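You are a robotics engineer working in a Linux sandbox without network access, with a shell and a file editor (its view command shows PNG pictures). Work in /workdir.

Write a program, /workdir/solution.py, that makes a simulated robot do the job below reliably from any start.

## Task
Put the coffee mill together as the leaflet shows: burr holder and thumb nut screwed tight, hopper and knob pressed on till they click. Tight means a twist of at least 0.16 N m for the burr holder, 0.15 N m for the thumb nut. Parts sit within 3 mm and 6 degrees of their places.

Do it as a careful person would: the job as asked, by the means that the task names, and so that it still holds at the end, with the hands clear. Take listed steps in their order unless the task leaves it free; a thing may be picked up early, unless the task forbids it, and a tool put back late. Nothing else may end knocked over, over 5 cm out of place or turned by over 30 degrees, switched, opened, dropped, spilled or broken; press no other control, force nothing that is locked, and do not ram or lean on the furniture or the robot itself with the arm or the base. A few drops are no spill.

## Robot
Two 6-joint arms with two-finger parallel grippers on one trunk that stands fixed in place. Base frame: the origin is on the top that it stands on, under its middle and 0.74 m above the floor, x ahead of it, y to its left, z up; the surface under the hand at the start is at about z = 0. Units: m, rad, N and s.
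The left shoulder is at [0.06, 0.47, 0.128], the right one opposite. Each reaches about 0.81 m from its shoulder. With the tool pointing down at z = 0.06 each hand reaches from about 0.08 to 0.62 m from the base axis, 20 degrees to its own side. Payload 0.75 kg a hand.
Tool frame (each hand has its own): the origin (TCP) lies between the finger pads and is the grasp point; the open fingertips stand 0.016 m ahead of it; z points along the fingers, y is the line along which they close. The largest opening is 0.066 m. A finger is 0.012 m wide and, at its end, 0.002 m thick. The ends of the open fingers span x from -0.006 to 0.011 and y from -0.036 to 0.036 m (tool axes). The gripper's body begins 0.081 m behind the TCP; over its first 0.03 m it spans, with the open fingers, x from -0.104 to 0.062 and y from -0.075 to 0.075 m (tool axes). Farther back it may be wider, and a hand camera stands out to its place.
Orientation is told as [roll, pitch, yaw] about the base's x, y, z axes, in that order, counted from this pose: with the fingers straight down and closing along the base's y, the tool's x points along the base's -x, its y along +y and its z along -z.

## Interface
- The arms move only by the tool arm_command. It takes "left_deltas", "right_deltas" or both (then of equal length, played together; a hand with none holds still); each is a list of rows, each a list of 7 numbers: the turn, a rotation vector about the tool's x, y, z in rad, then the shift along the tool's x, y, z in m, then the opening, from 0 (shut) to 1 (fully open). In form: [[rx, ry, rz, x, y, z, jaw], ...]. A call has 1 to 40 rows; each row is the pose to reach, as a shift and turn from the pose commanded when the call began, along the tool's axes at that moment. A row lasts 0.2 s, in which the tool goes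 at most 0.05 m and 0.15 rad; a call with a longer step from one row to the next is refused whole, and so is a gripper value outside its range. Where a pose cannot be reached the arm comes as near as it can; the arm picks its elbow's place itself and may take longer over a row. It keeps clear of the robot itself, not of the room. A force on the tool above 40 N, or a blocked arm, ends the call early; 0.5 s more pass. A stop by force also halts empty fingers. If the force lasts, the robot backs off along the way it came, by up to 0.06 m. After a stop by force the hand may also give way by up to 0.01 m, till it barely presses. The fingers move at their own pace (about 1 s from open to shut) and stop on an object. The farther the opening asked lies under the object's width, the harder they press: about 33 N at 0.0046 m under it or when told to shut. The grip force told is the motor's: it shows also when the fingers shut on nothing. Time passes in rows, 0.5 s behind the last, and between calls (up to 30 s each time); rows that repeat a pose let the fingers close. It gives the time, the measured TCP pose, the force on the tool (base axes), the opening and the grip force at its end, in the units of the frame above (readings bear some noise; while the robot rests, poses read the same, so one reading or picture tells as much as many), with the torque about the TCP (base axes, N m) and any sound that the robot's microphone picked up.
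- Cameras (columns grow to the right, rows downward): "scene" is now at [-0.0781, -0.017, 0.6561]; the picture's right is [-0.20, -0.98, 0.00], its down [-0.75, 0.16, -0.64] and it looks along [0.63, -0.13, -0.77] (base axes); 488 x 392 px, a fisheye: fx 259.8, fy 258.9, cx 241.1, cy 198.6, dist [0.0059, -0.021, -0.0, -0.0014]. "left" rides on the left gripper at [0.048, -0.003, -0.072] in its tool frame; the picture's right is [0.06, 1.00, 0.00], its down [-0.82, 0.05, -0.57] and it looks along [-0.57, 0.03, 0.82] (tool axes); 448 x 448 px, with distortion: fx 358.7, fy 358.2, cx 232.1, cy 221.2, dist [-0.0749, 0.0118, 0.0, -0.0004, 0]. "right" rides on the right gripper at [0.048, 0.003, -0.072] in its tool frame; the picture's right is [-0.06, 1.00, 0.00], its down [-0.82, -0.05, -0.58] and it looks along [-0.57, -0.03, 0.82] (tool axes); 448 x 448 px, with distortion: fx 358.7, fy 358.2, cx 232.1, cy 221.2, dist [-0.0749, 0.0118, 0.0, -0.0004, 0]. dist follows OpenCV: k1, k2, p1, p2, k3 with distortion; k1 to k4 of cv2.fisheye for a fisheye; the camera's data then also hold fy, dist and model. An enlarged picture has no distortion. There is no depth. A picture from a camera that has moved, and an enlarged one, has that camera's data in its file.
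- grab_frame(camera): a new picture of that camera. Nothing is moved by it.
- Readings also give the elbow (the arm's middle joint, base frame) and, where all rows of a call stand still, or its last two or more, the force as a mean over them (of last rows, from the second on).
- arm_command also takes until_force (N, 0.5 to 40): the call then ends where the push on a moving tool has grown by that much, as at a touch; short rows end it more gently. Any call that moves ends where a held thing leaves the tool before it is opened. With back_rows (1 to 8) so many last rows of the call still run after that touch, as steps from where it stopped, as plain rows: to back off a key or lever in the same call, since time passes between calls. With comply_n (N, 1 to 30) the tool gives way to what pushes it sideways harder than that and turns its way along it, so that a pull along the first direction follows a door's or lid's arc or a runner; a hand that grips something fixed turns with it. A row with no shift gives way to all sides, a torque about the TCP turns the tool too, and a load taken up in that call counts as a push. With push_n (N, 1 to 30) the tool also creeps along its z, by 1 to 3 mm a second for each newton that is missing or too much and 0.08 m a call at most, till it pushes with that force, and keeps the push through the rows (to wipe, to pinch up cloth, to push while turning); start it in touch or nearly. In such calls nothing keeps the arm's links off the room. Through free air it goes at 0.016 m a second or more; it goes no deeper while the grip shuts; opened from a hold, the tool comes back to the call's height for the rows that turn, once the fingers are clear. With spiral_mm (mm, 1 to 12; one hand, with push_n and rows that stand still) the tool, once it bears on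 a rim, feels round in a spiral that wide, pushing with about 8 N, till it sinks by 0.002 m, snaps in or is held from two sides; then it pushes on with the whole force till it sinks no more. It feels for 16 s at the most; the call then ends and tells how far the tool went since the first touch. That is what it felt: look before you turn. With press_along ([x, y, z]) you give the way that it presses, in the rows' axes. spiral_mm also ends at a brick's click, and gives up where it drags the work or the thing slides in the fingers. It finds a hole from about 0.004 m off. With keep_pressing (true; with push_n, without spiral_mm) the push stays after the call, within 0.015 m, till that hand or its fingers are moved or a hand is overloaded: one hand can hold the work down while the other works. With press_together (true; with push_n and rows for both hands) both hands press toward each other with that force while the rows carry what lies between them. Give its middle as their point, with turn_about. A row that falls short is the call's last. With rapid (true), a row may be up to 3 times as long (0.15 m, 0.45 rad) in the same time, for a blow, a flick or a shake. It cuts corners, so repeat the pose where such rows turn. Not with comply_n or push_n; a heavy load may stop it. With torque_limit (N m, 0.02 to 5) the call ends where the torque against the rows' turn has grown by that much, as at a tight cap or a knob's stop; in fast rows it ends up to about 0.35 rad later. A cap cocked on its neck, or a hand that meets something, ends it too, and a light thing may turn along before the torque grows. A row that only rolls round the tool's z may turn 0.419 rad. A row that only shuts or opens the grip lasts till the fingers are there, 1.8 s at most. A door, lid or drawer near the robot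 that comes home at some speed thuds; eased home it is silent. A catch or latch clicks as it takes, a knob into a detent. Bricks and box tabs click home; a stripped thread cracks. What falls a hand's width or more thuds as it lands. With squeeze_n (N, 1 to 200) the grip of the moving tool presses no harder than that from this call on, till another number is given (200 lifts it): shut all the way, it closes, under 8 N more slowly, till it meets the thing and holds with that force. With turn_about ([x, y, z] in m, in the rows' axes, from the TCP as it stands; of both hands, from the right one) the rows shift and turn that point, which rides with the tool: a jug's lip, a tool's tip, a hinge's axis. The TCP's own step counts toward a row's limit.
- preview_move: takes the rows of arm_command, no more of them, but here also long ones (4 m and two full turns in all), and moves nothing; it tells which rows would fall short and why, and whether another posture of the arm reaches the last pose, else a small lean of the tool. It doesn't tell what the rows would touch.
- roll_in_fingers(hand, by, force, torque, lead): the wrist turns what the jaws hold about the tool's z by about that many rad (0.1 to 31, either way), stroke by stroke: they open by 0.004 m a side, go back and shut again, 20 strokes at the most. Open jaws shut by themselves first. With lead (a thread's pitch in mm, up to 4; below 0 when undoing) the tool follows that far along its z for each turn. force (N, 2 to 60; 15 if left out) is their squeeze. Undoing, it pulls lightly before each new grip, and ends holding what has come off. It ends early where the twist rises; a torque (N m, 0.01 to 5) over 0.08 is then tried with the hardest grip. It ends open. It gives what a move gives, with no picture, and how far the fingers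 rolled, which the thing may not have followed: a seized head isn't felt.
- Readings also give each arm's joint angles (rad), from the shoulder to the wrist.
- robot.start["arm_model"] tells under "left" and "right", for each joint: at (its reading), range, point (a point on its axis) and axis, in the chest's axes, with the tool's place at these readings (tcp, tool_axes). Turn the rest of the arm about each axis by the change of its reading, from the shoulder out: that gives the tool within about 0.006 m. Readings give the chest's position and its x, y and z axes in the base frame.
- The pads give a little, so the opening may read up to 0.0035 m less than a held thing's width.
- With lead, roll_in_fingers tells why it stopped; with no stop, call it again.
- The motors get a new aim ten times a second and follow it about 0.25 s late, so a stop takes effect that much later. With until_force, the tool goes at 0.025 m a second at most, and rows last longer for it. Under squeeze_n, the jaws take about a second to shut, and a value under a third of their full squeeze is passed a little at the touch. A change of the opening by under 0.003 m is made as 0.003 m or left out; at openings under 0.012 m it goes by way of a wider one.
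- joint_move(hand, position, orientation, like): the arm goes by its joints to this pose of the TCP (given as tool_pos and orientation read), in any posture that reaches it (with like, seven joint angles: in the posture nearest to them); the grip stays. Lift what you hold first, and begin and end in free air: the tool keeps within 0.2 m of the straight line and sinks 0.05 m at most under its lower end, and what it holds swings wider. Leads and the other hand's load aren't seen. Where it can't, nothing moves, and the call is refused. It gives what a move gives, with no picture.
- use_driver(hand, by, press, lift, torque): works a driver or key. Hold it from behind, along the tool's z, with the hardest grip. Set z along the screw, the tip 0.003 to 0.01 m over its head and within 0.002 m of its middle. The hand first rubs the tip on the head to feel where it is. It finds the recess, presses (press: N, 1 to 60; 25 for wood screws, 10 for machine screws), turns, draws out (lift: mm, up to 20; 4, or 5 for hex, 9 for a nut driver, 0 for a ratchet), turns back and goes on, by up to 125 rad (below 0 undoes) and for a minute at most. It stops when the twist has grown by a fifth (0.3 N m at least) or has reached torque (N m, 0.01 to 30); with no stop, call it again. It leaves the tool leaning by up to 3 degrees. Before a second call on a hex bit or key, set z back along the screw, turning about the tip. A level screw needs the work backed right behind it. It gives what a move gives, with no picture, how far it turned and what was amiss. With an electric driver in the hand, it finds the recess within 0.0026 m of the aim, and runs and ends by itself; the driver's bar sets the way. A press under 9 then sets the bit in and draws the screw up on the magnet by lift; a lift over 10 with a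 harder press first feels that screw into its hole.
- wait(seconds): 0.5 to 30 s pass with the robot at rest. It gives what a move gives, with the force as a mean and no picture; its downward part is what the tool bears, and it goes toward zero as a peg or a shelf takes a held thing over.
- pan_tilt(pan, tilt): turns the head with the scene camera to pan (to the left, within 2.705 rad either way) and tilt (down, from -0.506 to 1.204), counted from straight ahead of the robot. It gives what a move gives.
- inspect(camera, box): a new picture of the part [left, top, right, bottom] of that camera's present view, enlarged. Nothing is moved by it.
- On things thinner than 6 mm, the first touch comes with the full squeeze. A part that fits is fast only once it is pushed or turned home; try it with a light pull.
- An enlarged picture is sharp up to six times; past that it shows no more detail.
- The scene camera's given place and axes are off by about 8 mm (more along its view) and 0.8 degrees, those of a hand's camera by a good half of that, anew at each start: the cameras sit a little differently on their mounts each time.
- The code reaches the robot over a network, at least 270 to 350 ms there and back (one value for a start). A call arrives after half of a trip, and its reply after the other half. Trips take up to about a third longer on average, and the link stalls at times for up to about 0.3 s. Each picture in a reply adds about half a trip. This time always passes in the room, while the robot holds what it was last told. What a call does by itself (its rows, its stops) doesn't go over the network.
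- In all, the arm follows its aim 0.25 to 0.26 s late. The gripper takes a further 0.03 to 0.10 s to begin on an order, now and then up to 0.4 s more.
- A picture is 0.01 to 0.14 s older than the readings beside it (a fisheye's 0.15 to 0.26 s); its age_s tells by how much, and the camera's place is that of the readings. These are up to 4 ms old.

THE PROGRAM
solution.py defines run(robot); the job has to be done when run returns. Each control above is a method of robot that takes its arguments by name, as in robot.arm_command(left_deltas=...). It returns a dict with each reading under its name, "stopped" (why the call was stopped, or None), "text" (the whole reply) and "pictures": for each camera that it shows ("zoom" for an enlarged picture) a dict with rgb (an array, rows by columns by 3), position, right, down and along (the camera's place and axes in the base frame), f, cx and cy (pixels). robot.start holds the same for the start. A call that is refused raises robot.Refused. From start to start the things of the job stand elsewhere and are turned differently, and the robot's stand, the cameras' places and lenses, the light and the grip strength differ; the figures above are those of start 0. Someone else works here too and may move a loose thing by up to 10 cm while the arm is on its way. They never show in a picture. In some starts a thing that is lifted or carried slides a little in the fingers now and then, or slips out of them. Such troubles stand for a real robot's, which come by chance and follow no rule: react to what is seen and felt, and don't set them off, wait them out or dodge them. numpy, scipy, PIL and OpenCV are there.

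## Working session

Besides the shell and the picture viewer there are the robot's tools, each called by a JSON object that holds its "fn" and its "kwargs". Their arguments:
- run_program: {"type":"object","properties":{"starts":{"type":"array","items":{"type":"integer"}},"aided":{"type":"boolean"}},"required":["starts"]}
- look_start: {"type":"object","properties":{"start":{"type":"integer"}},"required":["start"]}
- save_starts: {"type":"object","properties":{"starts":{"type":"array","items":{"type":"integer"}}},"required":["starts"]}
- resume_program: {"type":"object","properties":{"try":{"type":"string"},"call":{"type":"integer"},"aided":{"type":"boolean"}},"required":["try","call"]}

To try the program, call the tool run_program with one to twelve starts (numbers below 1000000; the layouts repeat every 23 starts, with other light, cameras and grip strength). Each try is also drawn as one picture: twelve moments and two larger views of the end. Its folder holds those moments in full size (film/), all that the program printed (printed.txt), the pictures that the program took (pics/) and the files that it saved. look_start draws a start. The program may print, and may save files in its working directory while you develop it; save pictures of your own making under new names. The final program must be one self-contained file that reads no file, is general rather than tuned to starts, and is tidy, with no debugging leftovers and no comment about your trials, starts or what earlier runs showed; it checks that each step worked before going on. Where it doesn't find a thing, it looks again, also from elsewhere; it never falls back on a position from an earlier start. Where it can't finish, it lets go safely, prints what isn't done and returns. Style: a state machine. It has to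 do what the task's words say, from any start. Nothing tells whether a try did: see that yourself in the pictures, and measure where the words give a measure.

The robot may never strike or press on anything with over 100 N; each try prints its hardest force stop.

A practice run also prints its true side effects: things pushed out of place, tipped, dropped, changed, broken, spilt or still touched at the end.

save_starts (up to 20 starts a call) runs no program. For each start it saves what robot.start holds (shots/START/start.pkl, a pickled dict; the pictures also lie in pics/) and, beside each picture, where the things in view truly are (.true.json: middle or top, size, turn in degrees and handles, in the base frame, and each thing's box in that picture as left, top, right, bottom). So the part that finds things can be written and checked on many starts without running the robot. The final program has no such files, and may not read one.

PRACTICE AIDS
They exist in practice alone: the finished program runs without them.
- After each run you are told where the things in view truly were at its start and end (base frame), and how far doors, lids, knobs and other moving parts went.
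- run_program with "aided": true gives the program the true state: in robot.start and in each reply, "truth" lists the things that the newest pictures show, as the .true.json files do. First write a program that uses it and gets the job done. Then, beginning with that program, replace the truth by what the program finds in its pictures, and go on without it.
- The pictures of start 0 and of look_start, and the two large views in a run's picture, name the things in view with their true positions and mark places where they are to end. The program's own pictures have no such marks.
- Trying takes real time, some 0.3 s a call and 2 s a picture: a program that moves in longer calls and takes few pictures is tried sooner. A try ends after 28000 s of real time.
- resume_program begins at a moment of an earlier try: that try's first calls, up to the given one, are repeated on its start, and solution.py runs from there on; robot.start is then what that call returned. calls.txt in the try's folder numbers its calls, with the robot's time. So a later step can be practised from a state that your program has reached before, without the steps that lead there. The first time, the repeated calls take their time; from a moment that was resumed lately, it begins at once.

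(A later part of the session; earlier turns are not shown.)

```bash
cd /workdir && ls -la . src dev && cat src/10_geometry.py src/20_shapes.py
```

```text
.:
total 40
drwxr-xr-x  8 agent agent 4096 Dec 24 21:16 .
drwxr-xr-x 22 root  root  4096 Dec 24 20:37 ..
drwxr-xr-x  2 agent agent 4096 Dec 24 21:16 dev
drwxr-xr-x  2 agent agent 4096 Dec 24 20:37 pics
drwxr-xr-x 10 agent agent 4096 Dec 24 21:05 runs
drwxr-xr-x 25 agent agent 4096 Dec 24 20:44 shots
-rw-r--r--  1 agent agent 2985 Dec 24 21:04 solution.py
drwxr-xr-x  2 agent agent 4096 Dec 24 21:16 src
drwxr-xr-x  3 agent agent 4096 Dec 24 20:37 start0

dev:
total 528
drwxr-xr-x 2 agent agent   4096 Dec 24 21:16 .
drwxr-xr-x 8 agent agent   4096 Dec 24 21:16 ..
-rw-r--r-- 1 agent agent    541 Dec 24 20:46 base0.py
-rw-r--r-- 1 agent agent 460091 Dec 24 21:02 cal1.pkl
-rw-r--r-- 1 agent agent   2285 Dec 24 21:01 cal1.py
-rw-r--r-- 1 agent agent   2094 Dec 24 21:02 cal2.py
-rw-r--r-- 1 agent agent   4960 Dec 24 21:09 dims.py
-rw-r--r-- 1 agent agent   1671 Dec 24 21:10 fing.py
-rw-r--r-- 1 agent agent   4064 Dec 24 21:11 fing2.py
-rw-r--r-- 1 agent agent    900 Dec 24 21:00 fit1.py
-rw-r--r-- 1 agent agent    780 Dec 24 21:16 hooks.py
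-rw-r--r-- 1 agent agent   1929 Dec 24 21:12 lag.py
-rw-r--r-- 1 agent agent    174 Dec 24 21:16 lib.py
-rw-r--r-- 1 agent agent    532 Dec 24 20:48 mont.py
-rw-r--r-- 1 agent agent   1025 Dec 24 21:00 shapes.py
-rw-r--r-- 1 agent agent   1201 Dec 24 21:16 t_ekf.py
-rw-r--r-- 1 agent agent  10493 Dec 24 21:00 vision.py

src:
total 48
drwxr-xr-x 2 agent agent  4096 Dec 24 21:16 .
drwxr-xr-x 8 agent agent  4096 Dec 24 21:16 ..
-rw-r--r-- 1 agent agent  2157 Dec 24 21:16 10_geometry.py
-rw-r--r-- 1 agent agent  6511 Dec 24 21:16 20_shapes.py
-rw-r--r-- 1 agent agent 13017 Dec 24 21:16 30_belief.py
-rw-r--r-- 1 agent agent 11629 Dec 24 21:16 40_arm.py
import cv2
import numpy as np
from scipy.spatial import ConvexHull
from scipy.spatial.transform import Rotation

MM = 1e-3
DEG = np.pi / 180
UP = np.array([0.0, 0.0, 1.0])
FINGERS_DOWN = np.diag([-1.0, 1.0, -1.0])


class Trouble(Exception):
    """A step did not work out."""


# ---------------------------------------------------------------- geometry

def unit(v):
    v = np.asarray(v, float)
    return v / np.maximum(np.linalg.norm(v, axis=-1, keepdims=True), 1e-12)


def turn(vector):
    return Rotation.from_rotvec(np.asarray(vector, float)).as_matrix()


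def turn_vector(R):
    return Rotation.from_matrix(R).as_rotvec()


def about_z(angle):
    return turn([0, 0, angle])


def wrap(angle, period=2 * np.pi):
    return (angle + period / 2) % period - period / 2


def bearing(v):
    return np.arctan2(v[1], v[0])


def level(angle):
    return np.array([np.cos(angle), np.sin(angle), 0.0])


def turn_between(a, b):
    axis = np.cross(a, b)
    return turn(unit(axis) * np.arctan2(np.linalg.norm(axis), np.dot(a, b)))


class Pose:
    def __init__(self, R=np.eye(3), p=(0, 0, 0)):
        self.R, self.p = np.array(R, float), np.array(p, float)

    def __matmul__(self, other):
        return Pose(self.R @ other.R, self.world(other.p))

    def inverse(self):
        return Pose(self.R.T, -self.p @ self.R)

    def world(self, points):
        return np.asarray(points) @ self.R.T + self.p

    def local(self, points):
        return (np.asarray(points) - self.p) @ self.R

    def shifted(self, by):
        return Pose(self.R, self.p + by)

    def towards(self, other, share):
        return Pose(turn(share * turn_vector(other.R @ self.R.T)) @ self.R, self.p + share * (other.p - self.p))

    @property
    def axis(self):
        return self.R[:, 2]

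    @property
    def yaw(self):
        return bearing(self.R[:, 0])

    @property
    def lean(self):
        return np.arccos(np.clip(self.R[2, 2], -1, 1))


def hand_pose(point, yaw, pitch=0.0):
    """Fingers down, or raised by pitch towards yaw; the camera is on the side opposite to yaw."""
    return Pose(about_z(yaw) @ turn([0, -pitch, 0]) @ FINGERS_DOWN, point)


# ------------------------------------------------- shapes (given in mm)

class Shape:
    """The edges of a thing and the solids that hide edges, with z up from its foot."""

    def __init__(self):
        self.rings, self.cones, self.lines, self.faces, self.hulls = [], [], [], [], []

    def lathe(self, profile, edges=(), x=0.0):
        """A turned body: its profile as (radius, height), and which corners show as edges."""
        profile, at = np.array(profile, float) * MM, np.array([x * MM, 0, 0])
        self.rings += [(at, *profile[i]) for i in edges]
        for a, b in zip(profile[:-1], profile[1:]):
            self.faces.append((at, *a, *b))
            if b[1] - a[1] > 2 * MM:
                self.cones.append((at, *a, *b))
        return self

    def path(self, points):
        points = np.array(points, float) * MM
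        self.lines += list(zip(points[:-1], points[1:]))
        return self

    def hull(self, points):
        self.hulls.append(np.unique(ConvexHull(np.array(points, float) * MM).equations.round(7), axis=0))
        return self

    def box(self, xs, ys, zs, edges=True):
        self.hull([(x, y, z) for x in xs for y in ys for z in zs])
        if edges:
            corners = [(xs[0], ys[0]), (xs[1], ys[0]), (xs[1], ys[1]), (xs[0], ys[1])]
            for z in zs:
                self.path([(*c, z) for c in corners + corners[:1]])
            for c in corners:
                self.path([(*c, z) for z in zs])
        return self

    def outline(self, eye, step):
        """Points along the edges as seen from eye, and their tangents."""
        points, tangents, lines = [np.zeros((0, 3))], [np.zeros((0, 3))], list(self.lines)
        for at, r, z in self.rings:
            a = np.linspace(0, 2 * np.pi, max(10, int(2 * np.pi * r / step)), endpoint=False)
            points.append(at + np.c_[r * np.cos(a), r * np.sin(a), z + 0 * a])
            tangents.append(np.c_[-np.sin(a), np.cos(a), 0 * a])
        for at, r0, z0, r1, z1 in self.cones:
            d = eye - at
            c = (r0 + (r1 - r0) * (d[2] - z0) / (z1 - z0)) / max(np.hypot(d[0], d[1]), 1e-9)
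            if abs(c) < 0.95:
                for a in bearing(d) + np.array([-1, 1]) * np.arccos(c):
                    lines.append((at + r0 * level(a) + z0 * UP, at + r1 * level(a) + z1 * UP))
        for p, q in lines:
            n = max(1, int(np.linalg.norm(q - p) / step))
            points.append(p + np.outer((np.arange(n) + 0.5) / n, q - p))
            tangents.append(np.tile(unit(q - p), (n, 1)))
        return np.vstack(points), np.vstack(tangents)

    def hides(self, points, eye):
        """Which of the points this shape hides from eye."""
        far = np.linalg.norm(eye - points, axis=1)
        rays = (eye - points) / far[:, None]
        hidden, near, skin = np.zeros(len(points), bool), 0.5 * MM, 0.03 * MM
        with np.errstate(all='ignore'):
            for at, r0, z0, r1, z1 in self.faces:
                (x, y, z), (dx, dy, dz) = (points - at).T, rays.T
                if abs(z1 - z0) < 1e-6:
                    t = (z0 - z) / dz
                    r = np.hypot(x + t * dx, y + t * dy)
                    hidden |= (t > near) & (t < far) & (r > min(r0, r1)) & (r < max(r0, r1))
                    continue
                slope = (r1 - r0) / (z1 - z0)
                r, dr = r0 + slope * (z - z0) - np.sign(z1 - z0) * skin, slope * dz
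                a, b, c = dx * dx + dy * dy - dr * dr, x * dx + y * dy - r * dr, x * x + y * y - r * r
                root = np.sqrt(b * b - a * c)
                for t in ((-b - root) / a, (-b + root) / a):
                    hidden |= (t > near) & (t < far) & (z + t * dz > min(z0, z1)) & (z + t * dz < max(z0, z1))
            for planes in self.hulls:
                slope = rays @ planes[:, :3].T
                t = -(points @ planes[:, :3].T + planes[:, 3] + skin) / slope
                enter, leave = np.where(slope < 0, t, -np.inf).max(1), np.where(slope >= 0, t, np.inf).min(1)
                hidden |= (leave > enter) & (leave > 0) & (enter < far)
        return hidden


def hand_shape(opening):
    """The gripper in its tool frame; the edges are those that its own camera sees."""
    shape = Shape().box((-25, 25), (-75, 75), (-115, -81), edges=False)
    for side in (-1, 1):
        def at(x, y, z):
            return x, side * (opening / MM / 2 + y), z
        shape.path([at(7.91, -0.07, 16), at(-1.91, -0.07, 16), at(-23.69, 5.99, -44)])
        shape.path([at(7.91, 2.13, 16), at(13.97, 15.01, -14)])
        shape.hull([at(x, y, 16.3) for x in (-2.2, 8.2) for y in (-0.3, 2.4)]
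                   + [at(x, y, -60) for x in (-30, 24) for y in (7, 36)])
        shape.hull([at(x, y, z) for x in (-30, 32) for y in (9, 60) for z in (-81, -46)])
    return shape


SHAPES = {
    'jar': Shape().lathe([(0, 0), (30, 0), (30, 7), (29.3, 7), (29.3, 58.6), (24.5, 58.6), (24.5, 72), (21.3, 72),
                          (21.3, 58.6), (0, 58.6)], edges=(1, 2, 4, 6, 7)),
    'holder': Shape().lathe([(0, 0), (28.5, 0), (28.5, 13), (29, 13), (29, 17), (24.6, 17), (24.6, 29), (21, 29),
                             (21, 17), (15.55, 17), (15.55, 14), (10.6, 14), (10.6, 17), (2.9, 17), (2.9, 23.6),
                             (0, 23.6)], edges=(1, 4, 6, 9, 12)),
    'spindle': Shape().lathe([(0, 0), (12.5, 0), (12.5, 5.7), (11, 5.7), (5.9, 17.4), (5.25, 17.4), (5.25, 56),
                              (0, 56)], edges=(1, 2, 4, 6))
    .box((-3.45, 3.45), (-3.45, 3.45), (56, 68.4)).lathe([(2.9, 68.4), (2.9, 80), (2, 81), (0, 81)], edges=(2,)),
    'ring': Shape().lathe([(12.5, 0), (19.5, 0), (19.5, 22), (13.5, 22), (9.2, 14.2), (12.5, 0)], edges=(1, 2, 3, 4))
    .box((19.3, 23.9), (-3.3, 3.3), (3.6, 11.5)).box((-23.9, -19.3), (-3.3, 3.3), (3.6, 11.5)),
    'hopper': Shape().lathe([(25.5, 0), (29, 0), (29, 50), (25.5, 50), (25.5, 0)], edges=(1, 2, 3))
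    .lathe([(6.3, 42), (10.35, 42), (10.35, 50), (6.3, 50), (6.3, 42)], edges=(2, 3)),
    'crank': Shape().box((-9.55, 9.55), (-9.55, 9.55), (0, 12.8)).box((9.55, 70), (-5.15, 5.15), (0, 6.5))
    .path([(-3.6, -3.6, 12.8), (3.6, -3.6, 12.8), (3.6, 3.6, 12.8), (-3.6, 3.6, 12.8), (-3.6, -3.6, 12.8)])
    .lathe([(0, 0), (10.8, 0), (10.8, 6.7), (4, 6.7), (4, 25), (3, 26), (0, 26)], edges=(1, 2), x=79.6),
    'nut': Shape().lathe([(0, 0), (11.83, 0), (11.83, 14.3), (7.76, 18), (0, 18)], edges=(1, 2, 3)),
    'knob': Shape().lathe([(0, 0), (10.15, 0), (14, 20.3), (14, 28), (8.35, 33), (0, 33)], edges=(1, 2, 3, 4)),
}
```

```bash
cd /workdir && cat src/30_belief.py src/40_arm.py dev/lib.py dev/hooks.py dev/t_ekf.py
```

```text
# ------------------------------------------------- what is known of poses

def slack(across=0.0, along=0.0, lean=0.0, spin=0.0):
    """Standard deviations of a pose in mm and degrees, across and along its parent's z."""
    return np.array([across * MM, across * MM, along * MM, lean * DEG, lean * DEG, spin * DEG])


class Frame:
    """A pose in its parent's axes. The belief holds how far it may be off."""

    def __init__(self, belief, parent, local, doubt, shape=None):
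        self.belief, self.shape, self.slot = belief, shape, belief.enrol(self)
        self.place(parent, local, doubt)

    def place(self, parent, local, doubt):
        self.parent, self.value = parent, local
        self.belief.cov[self.slot, :] = self.belief.cov[:, self.slot] = 0
        self.loosen(doubt)

    def attach(self, parent, doubt):
        self.place(parent, parent.pose().inverse() @ self.pose() if parent else self.pose(), doubt)

    def loosen(self, doubt):
        self.belief.cov[self.slot, self.slot] += np.diag(np.square(doubt))

    def pose(self):
        return self.parent.pose() @ self.value if self.parent else self.value

    def nudge(self, step):
        self.value = Pose(turn(step[3:]) @ self.value.R, self.value.p + step[:3])

    def twists(self):
        axes = self.parent.pose().R if self.parent else np.eye(3)
        return np.block([[axes, np.cross(self.pose().p, axes.T).T], [np.zeros((3, 3)), axes]])

    def motion(self):
        """How the frame moves (shift at the base's origin, turn) with each unknown of the belief."""
        motion = self.parent.motion() if self.parent else np.zeros((6, len(self.belief.cov)))
        motion[:, self.slot] = self.twists()
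        return motion


class Belief:
    """A Kalman filter over joint offsets, camera mounts and the poses of the parts."""

    def __init__(self):
        self.frames, self.cov = [], np.zeros((0, 0))

    def enrol(self, frame):
        self.frames.append(frame)
        self.cov = np.pad(self.cov, (0, 6))
        return slice(len(self.cov) - 6, len(self.cov))

    def snapshot(self):
        return [f.value for f in self.frames], self.cov.copy()

    def restore(self, snapshot):
        for frame, value in zip(self.frames, snapshot[0]):
            frame.value = value
        self.cov = snapshot[1].copy()

    def step(self, information, pull, moved):
        """One Gauss-Newton step from the offset moved; gives the new offset and its covariance."""
        cov = np.linalg.solve(np.eye(len(self.cov)) + self.cov @ information, self.cov)
        offset = cov @ (pull + information @ moved)
        for frame in self.frames:
            frame.nudge((offset - moved)[frame.slot])
        return offset, (cov + cov.T) / 2

    def bodies(self):
        return [f for f in self.frames if f.shape is not None]


# ------------------------------------------------------------- pictures

class View:
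    """One picture, taken by a camera whose pose is a frame of the belief."""

    def __init__(self, picture, camera, aim=np.eye(3)):
        self.camera, self.belief, self.aim = camera, camera.belief, Pose(aim)
        self.rgb = np.asarray(picture['rgb'])
        self.smooth = cv2.GaussianBlur(self.rgb.astype(np.float32), (0, 0), 0.8)
        self.focal = np.array([picture['f'], picture.get('fy', picture['f'])])
        self.centre = np.array([picture['cx'], picture['cy']])
        self.dist = np.array(picture.get('dist', np.zeros(5)), float)
        self.fisheye = picture.get('model') == 'fisheye'
        self.size = np.array(self.rgb.shape[1::-1])
        self.grain = None

    def pose(self):
        return self.camera.pose() @ self.aim

    def project(self, points):
        k = self.dist
        if self.fisheye:
            r = np.maximum(np.hypot(points[:, 0], points[:, 1]), 1e-9)
            a = np.arctan2(r, points[:, 2])
            xy = points[:, :2] * (a * np.polyval([*k[3::-1], 1], a * a) / r)[:, None]
        else:
            xy = np.clip(points[:, :2] / np.maximum(points[:, 2:], 1e-4), -1.5, 1.5)
            (x, y), s = xy.T, (xy * xy).sum(1)
            xy = xy * (1 + k[0] * s + k[1] * s * s)[:, None] + np.c_[
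                2 * k[2] * x * y + k[3] * (s + 2 * x * x), k[2] * (s + 2 * y * y) + 2 * k[3] * x * y]
        return xy * self.focal + self.centre

    def pixel(self, points):
        return self.project(self.pose().local(np.atleast_2d(points)))

    def inside(self, pixels, margin=3):
        return np.all((pixels > margin) & (pixels < self.size - 1 - margin), axis=-1)

    def sample(self, pixels, image=None):
        pixels = pixels.astype(np.float32)
        return cv2.remap(self.smooth if image is None else image, pixels[..., 0], pixels[..., 1], cv2.INTER_LINEAR,
                         borderMode=cv2.BORDER_REPLICATE)

    def hidden(self, points, skip=None):
        eye, hidden = self.pose().p, np.zeros(len(points), bool)
        for body in self.belief.bodies():
            if body is not skip and not hidden.all():
                pose = body.pose()
                hidden[~hidden] = body.shape.hides(pose.local(points[~hidden]), pose.local(eye))
        return hidden

    def edges(self, body, spacing=4.0):
        """The body's visible edge points: in its own frame, as pixels, and their normals in the picture."""
        pose = body.pose()
        eye = pose.local(self.pose().p)
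        points, tangents = body.shape.outline(eye, spacing * np.linalg.norm(eye) / self.focal[0])
        keep = self.inside(self.pixel(pose.world(points)))
        if body is not self.camera.parent:
            keep[keep] = ~self.hidden(pose.world(points[keep]))
        points, tangents = points[keep], tangents[keep]
        pixels = self.pixel(pose.world(points))
        along = unit(self.pixel(pose.world(points + 1e-5 * tangents)) - pixels)
        return points, pixels, np.c_[-along[:, 1], along[:, 0]]

    def nearest_edges(self, pixels, normals, reach):
        """Along each normal: how far off the nearest clear edge lies, and how clear it is (0 to 1)."""
        s = np.arange(-np.ceil(reach) - 2, np.ceil(reach) + 2.1, 0.5)
        along = np.c_[normals[:, 1], -normals[:, 0]]
        strip = sum(self.sample((pixels + k * along)[:, None] + s[:, None] * normals[:, None]) for k in (-1.3, 0, 1.3))
        slope, s = np.linalg.norm(strip[:, 2:] - strip[:, :-2], axis=2), s[1:-1]
        contrast = slope / (np.linalg.norm(strip[:, 1:-1], axis=2) + 75)
        contrast[:, [0, -1]] = 0
        contrast[:, 1:-1] *= (slope[:, 1:-1] >= slope[:, :-2]) & (slope[:, 1:-1] > slope[:, 2:])
        merit = np.minimum(contrast, 0.06) * np.exp(-0.5 * (s / (0.7 * reach)) ** 2)
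        k, i = np.arange(len(pixels)), np.clip(merit.argmax(1), 1, len(s) - 2)
        a, b, c = slope[k, i - 1], slope[k, i], slope[k, i + 1]
        offset = s[i] + 0.5 * np.clip(0.5 * (a - c) / np.minimum(a - 2 * b + c, -1e-6), -1, 1)
        return offset, np.clip((contrast[k, i] - 0.012) / 0.035, 0, 1)

    def sensitivity(self, body, points, normals):
        """How each point moves along its normal in the picture with each unknown of the belief."""
        pose = self.pose()
        pixels = self.project(pose.local(points))
        d = np.stack([((self.project(pose.local(points + 1e-5 * e)) - pixels) * normals).sum(1) / 1e-5
                      for e in np.eye(3)], 1)
        return pixels, np.c_[d, np.cross(points, d)] @ (body.motion() - self.camera.motion())

    def fit(self, bodies, start=None, reaches=(4, 3, 2, 1.5), noise=1.2):
        """Corrects the belief till the bodies' edges lie on the picture's edges."""
        belief = self.belief
        moved, cov = np.zeros(len(belief.cov)) if start is None else start, belief.cov
        for reach in reaches:
            matches = []
            for body in bodies:
                points, pixels, normals = self.edges(body)
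                if len(points) >= 6:
                    offset, clear = self.nearest_edges(pixels, normals, reach)
                    matches.append((body, points, pixels + offset[:, None] * normals, normals, clear))
            for _ in range(3 if matches else 0):
                information, pull = 0, 0
                for body, points, goals, normals, clear in matches:
                    pixels, J = self.sensitivity(body, body.pose().world(points), normals)
                    miss = ((goals - pixels) * normals).sum(1)
                    weight = clear / (1 + (miss / (0.4 * reach)) ** 2) ** 2 / noise ** 2
                    information, pull = information + J.T @ (J * weight[:, None]), pull + J.T @ (weight * miss)
                moved, cov = belief.step(information, pull, moved)
        belief.cov = cov

    def agreement(self, body):
        """The share of the body's visible edges that the picture shows."""
        _, pixels, normals = self.edges(body)
        if len(pixels) < 10:
            return 0.0
        offset, clear = self.nearest_edges(pixels, normals, 2)
        return float(np.mean(np.minimum(2 * clear, 1) * (np.abs(offset) < 1.1)))

    def match_map(self, pixels, normals, radius):
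        """How well edges with these normals fit the picture, for each shift up to radius."""
        if self.grain is None:
            image = cv2.GaussianBlur(self.smooth, (0, 0), 0.7)
            gx, gy = cv2.Sobel(image, cv2.CV_32F, 1, 0) / 8, cv2.Sobel(image, cv2.CV_32F, 0, 1) / 8
            a, b = (gx * gx - gy * gy).sum(2), 2 * (gx * gy).sum(2)
            power = np.hypot(a, b) + 1e-9
            gain = np.tanh(np.sqrt(power) / (np.linalg.norm(image, axis=2) + 25) / 0.05) / power
            self.grain = [cv2.GaussianBlur(c * gain, (0, 0), 1.0) for c in (a, b)]
        a, b = (np.pad(c, radius) for c in self.grain)
        score = np.zeros((2 * radius + 1,) * 2, np.float32)
        for (u, v), (nx, ny) in zip(np.round(pixels).astype(int), normals):
            window = np.s_[v:v + 2 * radius + 1, u:u + 2 * radius + 1]
            score += np.float32(nx * nx - ny * ny) * a[window] + np.float32(2 * nx * ny) * b[window]
        return score / len(pixels)

    def seek(self, body, tries=4):
        """Searches the picture for the body as far as the belief leaves open; gives the agreement found."""
        belief, start = self.belief, self.belief.snapshot()
        points, pixels, normals = self.edges(body, 3.0)
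        if len(points) < 10:
            return 0.0
        middle = points.mean(0)

        def middle_sensitivity():
            return self.sensitivity(body, np.tile(body.pose().world(middle), (2, 1)), np.eye(2))

        # The outline shifts as a whole (searched by correlation) and deforms (searched mode by mode).
        shift = middle_sensitivity()[1]
        spread = shift @ belief.cov @ shift.T + np.eye(2)
        rest = belief.cov - belief.cov @ shift.T @ np.linalg.solve(spread, shift @ belief.cov)
        J = self.sensitivity(body, body.pose().world(points), normals)[1]
        values, vectors = np.linalg.eigh(rest)
        root = vectors * np.sqrt(np.maximum(values, 0))
        _, sizes, modes = np.linalg.svd(J @ root / np.sqrt(len(J)), full_matrices=False)
        counts = np.minimum((2.2 * sizes[:3] / 1.6 + 0.3).astype(int), (5, 3, 1)[:len(sizes)])
        grid = np.stack(np.meshgrid(*[np.linspace(-2.2, 2.2, 2 * n + 1) if n else [0.0] for n in counts]), -1)
        radius = int(np.clip(3.5 * np.sqrt(np.linalg.eigvalsh(spread)[-1]), 4, 130))
        shifts = np.stack(np.meshgrid(*[np.arange(-radius, radius + 1)] * 2), -1)
        unlikely = np.einsum('...i,ij,...j', shifts, np.linalg.inv(spread), shifts)
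        candidates = []
        for amounts in grid.reshape(-1, len(counts)):
            if amounts @ amounts > 7:
                continue
            step = root @ (amounts @ modes[:len(counts)])
            for frame in belief.frames:
                frame.nudge(step[frame.slot])
            _, pixels, normals = self.edges(body, 4.0)
            if len(pixels) >= 10:
                score = self.match_map(pixels, normals, radius) - 0.004 * (unlikely + amounts @ amounts)
                best = np.unravel_index(score.argmax(), score.shape)
                candidates.append((score[best], step, np.diag(middle_sensitivity()[0]) + shifts[best]))
            belief.restore(start)
        results = []
        for _, step, goal in sorted(candidates, key=lambda c: -c[0])[:tries]:
            for frame in belief.frames:
                frame.nudge(step[frame.slot])
            for _ in range(2):
                now, shift = middle_sensitivity()
                move = belief.cov @ shift.T @ np.linalg.solve(spread, goal - np.diag(now))
                for frame in belief.frames:
                    frame.nudge(move[frame.slot])
                step = step + move
            self.fit([body], start=step)
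            results.append((self.agreement(body), belief.snapshot()))
            belief.restore(start)
        if not results:
            return 0.0
        agreement, best = max(results, key=lambda r: r[0])
        belief.restore(best)
        return agreement


# ------------------------------------------------------------------ arms

JOINTS = [0, 1, 3, 4, 5, 6]
FULL_OPENING = 0.066
TIP = 16 * MM
PLAY = slack(0.7, 0.9, 0.3, 0.3)


def read_pose(reply, side):
    angles = Rotation.from_euler('xyz', reply[side + '_orientation']).as_matrix()
    return Pose(angles @ FINGERS_DOWN, reply[side + '_tool_pos'])


def picture_pose(picture):
    axes = np.c_[picture['right'], picture['down'], picture['along']]
    return Pose(Rotation.from_matrix(axes).as_matrix(), picture['position'])


class Arm(Frame):
    """An arm. Its unknowns are the offsets of its joints; tool and camera hang on it as frames."""

    def __init__(self, belief, link, side):
        self.link, self.side, self.sign = link, side, 1 if side == 'left' else -1
        model, start = link.start['arm_model'][side], link.start
        chest = Pose(np.array(start['chest axes']).T, start['chest position'])
        self.zero = np.array(model['at'])[JOINTS]
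        self.limits = np.array(model['range'])[JOINTS]
        self.axes = unit(np.array(model['axis'])[JOINTS] @ chest.R.T)
        self.pivots = chest.world(np.array(model['point'])[JOINTS])
        self.home = chest @ Pose(Rotation.from_matrix(np.array(model['tool_axes']).T).as_matrix(), model['tcp'])
        self.shoulder = self.pivots[1]
        super().__init__(belief, None, np.zeros(6), np.array([0.5, 0.6, 0.6, 1.4, 1.2, 3.0]) * DEG)
        self.read = read_pose(start, side)
        self.q = self.solve(self.read, self.zero)
        self.aim = self.read
        self.trim = np.zeros((2, 6))
        self.jaw, self.width = 1.0, start[side + '_grip_width']
        self.tool = Frame(belief, self, Pose(), PLAY, hand_shape(self.width))
        self.lens = start['pictures'][side]
        self.nominal = self.read.inverse() @ picture_pose(self.lens)
        self.camera = Frame(belief, self.tool, self.nominal, slack(4.5, 5, 0.3, 0.3))

    def chain(self, q):
        """The joints' axes, points on them, and the tool's pose at the angles q."""
        moved, axes, pivots = Pose(), [], []
        for axis, pivot, R in zip(self.axes, self.pivots, turn(self.axes * (q - self.zero)[:, None])):
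            axes.append(moved.R @ axis)
            pivots.append(moved.world(pivot))
            moved = moved @ Pose(R, pivot - R @ pivot)
        return np.array(axes), np.array(pivots), moved @ self.home

    def solve(self, goal, q):
        """The angles nearest to q that give the pose, or None."""
        for _ in range(40):
            axes, pivots, pose = self.chain(q)
            miss = np.r_[goal.p - pose.p, 0.2 * turn_vector(goal.R @ pose.R.T)]
            if np.linalg.norm(miss) < 1e-6:
                return q
            J = np.vstack([np.cross(axes, pose.p - pivots).T, 0.2 * axes.T])
            step = np.linalg.solve(J.T @ J + 1e-6 * np.eye(6), J.T @ miss)
            q = q + step / max(1.0, np.abs(step).max() / 0.4)
        return None

    def pose(self):
        return self.chain(self.q + self.value)[2]

    def nudge(self, step):
        self.value = self.value + step

    def twists(self):
        axes, pivots, _ = self.chain(self.q + self.value)
        return np.vstack([np.cross(pivots, axes).T, axes.T])

    def update(self, reply):
        """Takes in new readings. What was known of the tool's play fades as the arm moves."""
        read = read_pose(reply, self.side)
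        way = np.linalg.norm(read.p - self.read.p) / 0.15 + np.linalg.norm(turn_vector(read.R @ self.read.R.T)) / 1.5
        q = self.solve(read, np.array(reply[self.side + '_joint angles'])[JOINTS])
        self.read, self.q = read, np.array(reply[self.side + '_joint angles'])[JOINTS] if q is None else q
        kept = np.exp(-way - 0.03 * min(way / 0.005, 1))
        self.tool.value = Pose().towards(self.tool.value, kept)
        self.belief.cov[self.tool.slot, :] *= kept
        self.belief.cov[:, self.tool.slot] *= kept
        self.tool.loosen(PLAY * np.sqrt(1 - kept ** 2))
        width = reply[self.side + '_grip_width']
        if abs(width - self.width) > 0.2 * MM:
            self.width, self.tool.shape = width, hand_shape(width)

    def angles_for(self, goal, near=None):
        """The joint readings at which the tool truly has this pose, or None where it is out of reach."""
        if near is None:
            waist = -self.sign * bearing(goal.p - 0.2 * goal.axis - self.shoulder)
            near = np.array([waist, 0.1, 1.4, 0.0, 1.6, 0.0])
            across = self.chain(near)[2]
            near[5] = (turn_vector(goal.R @ across.R.T) @ self.chain(near)[0][5])
        q = self.solve(goal @ self.tool.value.inverse(), near + self.value)
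        if q is None:
            return None
        q = q - self.value
        margin = np.array([0.05, 0.08, 0.3, 0.05, 0.05, 0.04])
        return q if np.all((q > self.limits[:, 0] + margin) & (q < self.limits[:, 1] - 0.04)) else None

    def lag(self, q, heading):
        """How far the aim must lie off q against weight and friction, for joints that go this way (-1 to 1)."""
        _, pivots, pose = self.chain(q)
        reach = np.linalg.norm((pose.p - 0.11 * pose.axis - pivots[1])[:2]) - 0.4
        sag = np.array([0, -20 - 60 * reach, -6.5, 0, 0, 0]) * 1e-3
        band = np.array([2.3, 16 + 36 * reach, 6.5, 2.8, 3.5, 3.2]) * 1e-3
        low, high = sag - band + self.trim[0], sag + band + self.trim[1]
        return (high + low) / 2 + heading * np.maximum(high - low, 0) / 2

    def rows(self, aims, jaw):
        rows, last = [], self.aim
        for aim in aims:
            n = int(max(np.linalg.norm(aim.p - last.p) / 0.048, np.linalg.norm(turn_vector(aim.R @ last.R.T)) / 0.145))
            for k in range(n + 1):
                step = self.aim.inverse() @ last.towards(aim, (k + 1) / (n + 1))
                rows.append([*turn_vector(step.R), *step.p, jaw])
            last = aim
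        return rows

    def play(self, aims, **options):
        """Runs through these commanded poses."""
        while aims:
            n = 1
            while (n < min(len(aims), 30) and len(self.rows(aims[:n + 1], self.jaw)) <= 40
                   and np.linalg.norm(turn_vector(aims[n].R @ self.aim.R.T)) < 2.8):
                n += 1
            reply = self.link.call('arm_command', **{self.side + '_deltas': self.rows(aims[:n], self.jaw)}, **options)
            self.aim, aims = aims[n - 1], aims[n:]
            if reply['stopped']:
                self.aim = self.chain(self.q + self.lag(self.q, 0))[2]
                break
        return reply

    def follow(self, path, **options):
        """Goes through these joint angles, leading each joint against its friction, and comes to rest there."""
        path, aims, heading, turned = [self.q, *path], [], np.zeros(6), self.q.copy()
        for i, q in enumerate(path[1:], 1):
            ahead = path[min(i + 1, len(path) - 1)] - turned
            heading = np.where(np.abs(ahead) > 0.6e-3, np.sign(ahead), heading)
            turned = np.where(np.abs(ahead) > 0.6e-3, q, turned)
            aims.append(self.chain(q + self.lag(q, heading))[2])
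        aims += [aims[-1]] * 2 + [self.chain(q + self.lag(q, 0))[2]]
        reply = self.play(aims, **options)
        if not reply['stopped'] and not options:
            self.trim[(heading > 0).astype(int), range(6)] += 0.7 * np.abs(heading) * np.clip(q - self.q, -6e-3, 6e-3)
            self.trim = np.clip(self.trim, -8e-3, 8e-3)
        return reply

    def line(self, start, q, goal, step, end=None):
        """Joint angles along a straight way from the pose start (at q) to goal."""
        end = self.angles_for(goal, q) if end is None else end
        if end is None:
            raise Trouble(f'the {self.side} hand cannot reach {np.round(goal.p, 3)}')
        roll = (end[5] - q[5]) * (self.chain(q)[0][5] @ start.axis)
        unrolled = goal @ Pose(about_z(-roll))
        angle = np.linalg.norm(turn_vector(unrolled.R @ start.R.T)) + abs(roll)
        n = int(max(np.linalg.norm(goal.p - start.p) / step, angle / 0.11)) + 1
        path = []
        for k in range(1, n + 1):
            share = k / n
            pose = start.towards(unrolled, share) @ Pose(about_z(share * roll))
            guess = q + (end - q) / (n + 1 - k)
            found = self.angles_for(pose, guess)
            q = guess if found is None else found
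            path.append(q)
        return path

    def go(self, *goals, step=0.025, **options):
        """Takes the tool along straight lines through these true poses."""
        path, start, q = [], self.tool.pose(), self.q
        for goal in goals:
            path += self.line(start, q, goal, step, self.angles_for(goal))
            start, q = goal, path[-1]
        if len(path) > 3:
            path[-1:] = [path[-2] + (path[-1] - path[-2]) * share for share in (0.65, 0.92, 1.0)]
        return self.follow(path, **options)

    def settle(self, goal, within=0.5 * MM, tries=3):
        """Corrects the tool's pose till it is as near to goal as asked."""
        for _ in range(tries):
            miss = goal.inverse() @ self.tool.pose()
            if np.linalg.norm(miss.p * [1, 1, 0.4]) < within and np.linalg.norm(turn_vector(miss.R)) < 0.5 * DEG:
                break
            self.go(goal)

    def anchor(self, rise=0.0):
        """Gives the arm an absolute aim, after calls that have shifted its aim by an unknown amount."""
        aim = self.chain(self.q + self.lag(self.q, 0))[2].shifted(rise * UP)
        like = np.insert(self.q, 2, 0.0)
        self.link.call('joint_move', hand=self.side, position=list(aim.p), like=list(like),
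                       orientation=list(Rotation.from_matrix(aim.R @ FINGERS_DOWN).as_euler('xyz')))
        self.aim = aim

    def grip(self, opening, **options):
        self.jaw = float(np.clip(opening / FULL_OPENING, 0, 1))
        return self.link.call('arm_command', **{self.side + '_deltas': [[0] * 6 + [self.jaw]] * 2}, **options)

    def look(self, points=None, margin=0.0):
        """A picture of this hand's camera; with points, enlarged to show them and a margin (m) around."""
        if points is not None:
            whole = View(self.lens, self.camera)
            seen = whole.pose().local(points)
            pixels = seen[:, :2] / seen[:, 2:] * whole.focal + whole.centre
            half = np.ptp(pixels, axis=0).max() / 2 + margin * whole.focal[0] / seen[:, 2].min()
            half = max(half, whole.size[0] / 10)
            if half < 0.4 * whole.size[0]:
                middle = np.clip((pixels.min(0) + pixels.max(0)) / 2, half, whole.size - half)
                box = [int(v) for v in (*(middle - half), *(middle + half))]
                picture = self.link.call('inspect', camera=self.side, box=box)['pictures']['zoom']
                aim = (self.read @ self.nominal).R.T @ picture_pose(picture).R
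                return View(picture, self.camera, aim if np.linalg.norm(turn_vector(aim)) > 0.7 * DEG else np.eye(3))
        return View(self.link.call('grab_frame', camera=self.side)['pictures'][self.side], self.camera)


class Link:
    """Passes calls to the robot and hands the readings to the arms."""

    def __init__(self, robot):
        self.robot, self.start, self.reply, self.arms = robot, robot.start, robot.start, []

    def call(self, name, **arguments):
        try:
            reply = getattr(self.robot, name)(**arguments)
        except self.robot.Refused as refusal:
            raise Trouble(f'{name} was refused: {refusal}')
        if 'left_tool_pos' in reply:
            self.reply = reply
            for arm in self.arms:
                arm.update(reply)
        return reply


import glob,pickle,json,sys
exec(''.join(open(f).read() for f in sorted(glob.glob('/workdir/src/[1-8]*.py'))),globals())
exec(open('/workdir/dev/hooks.py').read(),globals())
from PIL import Image
import pickle, time
np.set_printoptions(precision=2,suppress=True,linewidth=200)
NAMES={'coffee mill jar':'jar','burr holder':'holder','mill spindle':'spindle','ring burr':'ring','mill hopper':'hopper','mill crank':'crank','thumb nut':'nut','crank knob':'knob'}
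def truth_pose(t):
    p=np.array([*t['centre'][:2],t['foot_top_z'][0]]); R=about_z(t['yaw']*DEG)
    if t['name']=='mill crank': p=p-R[:,0]*0.0404
    return Pose(R,p)
def draw(view,bodies,scale=1):
    im=cv2.resize(view.rgb,None,fx=scale,fy=scale,interpolation=cv2.INTER_CUBIC)
    for b in bodies:
        _,uv,_=view.edges(b,max(2,6/scale))
        for u,v in (uv+0.5)*scale-0.5: cv2.circle(im,(int(round(u*4)),int(round(v*4))),3,(0,255,255),-1,cv2.LINE_AA,2)
    return Image.fromarray(im)
exec(open('/workdir/dev/lib.py').read())
class R:
    class Refused(Exception): pass
for run in sorted(glob.glob('runs/006_*'))[:2]:
    D=pickle.load(open(run+'/cal.pkl','rb')); rb=R(); rb.start=D['start']
    B=Belief(); link=Link(rb); arms={h:Arm(B,link,h) for h in ('left','right')}
    T={NAMES[t['name']]:truth_pose(t) for t in rb.start['truth'] if t['name'] in NAMES}
    rng=np.random.default_rng(0)
    parts={n:Frame(B,None,T[n].shifted([*rng.normal(0,.003,2),0]),slack(4,0.2,0.1,3 if n in('ring','crank','spindle') else 0),SHAPES[n]) for n in T}
    for k,e in enumerate(D['log']):
        if k%14>5: continue
        t0=time.time()
        for a in arms.values(): a.update(e['r'])
        a=arms[e['hand']]; v=View(e['pic'],a.camera); s=''
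        if k%14==0: s+=f'fing {v.seek(a.tool):.2f} '
        for n in (('holder','ring','knob','nut') if a.sign>0 else ('hopper','crank','spindle')):
            snap=B.snapshot(); g=v.seek(parts[n]); s+=f'{n} {g:.2f} '
            if g<0.4: B.restore(snap)
        print(e['hand'][0],k,s,np.degrees(a.value),(a.camera.value.p-a.nominal.p)*1000,round(time.time()-t0,1))
    print({n:np.round((parts[n].pose().p-T[n].p)*1000,1).tolist() for n in T})
```

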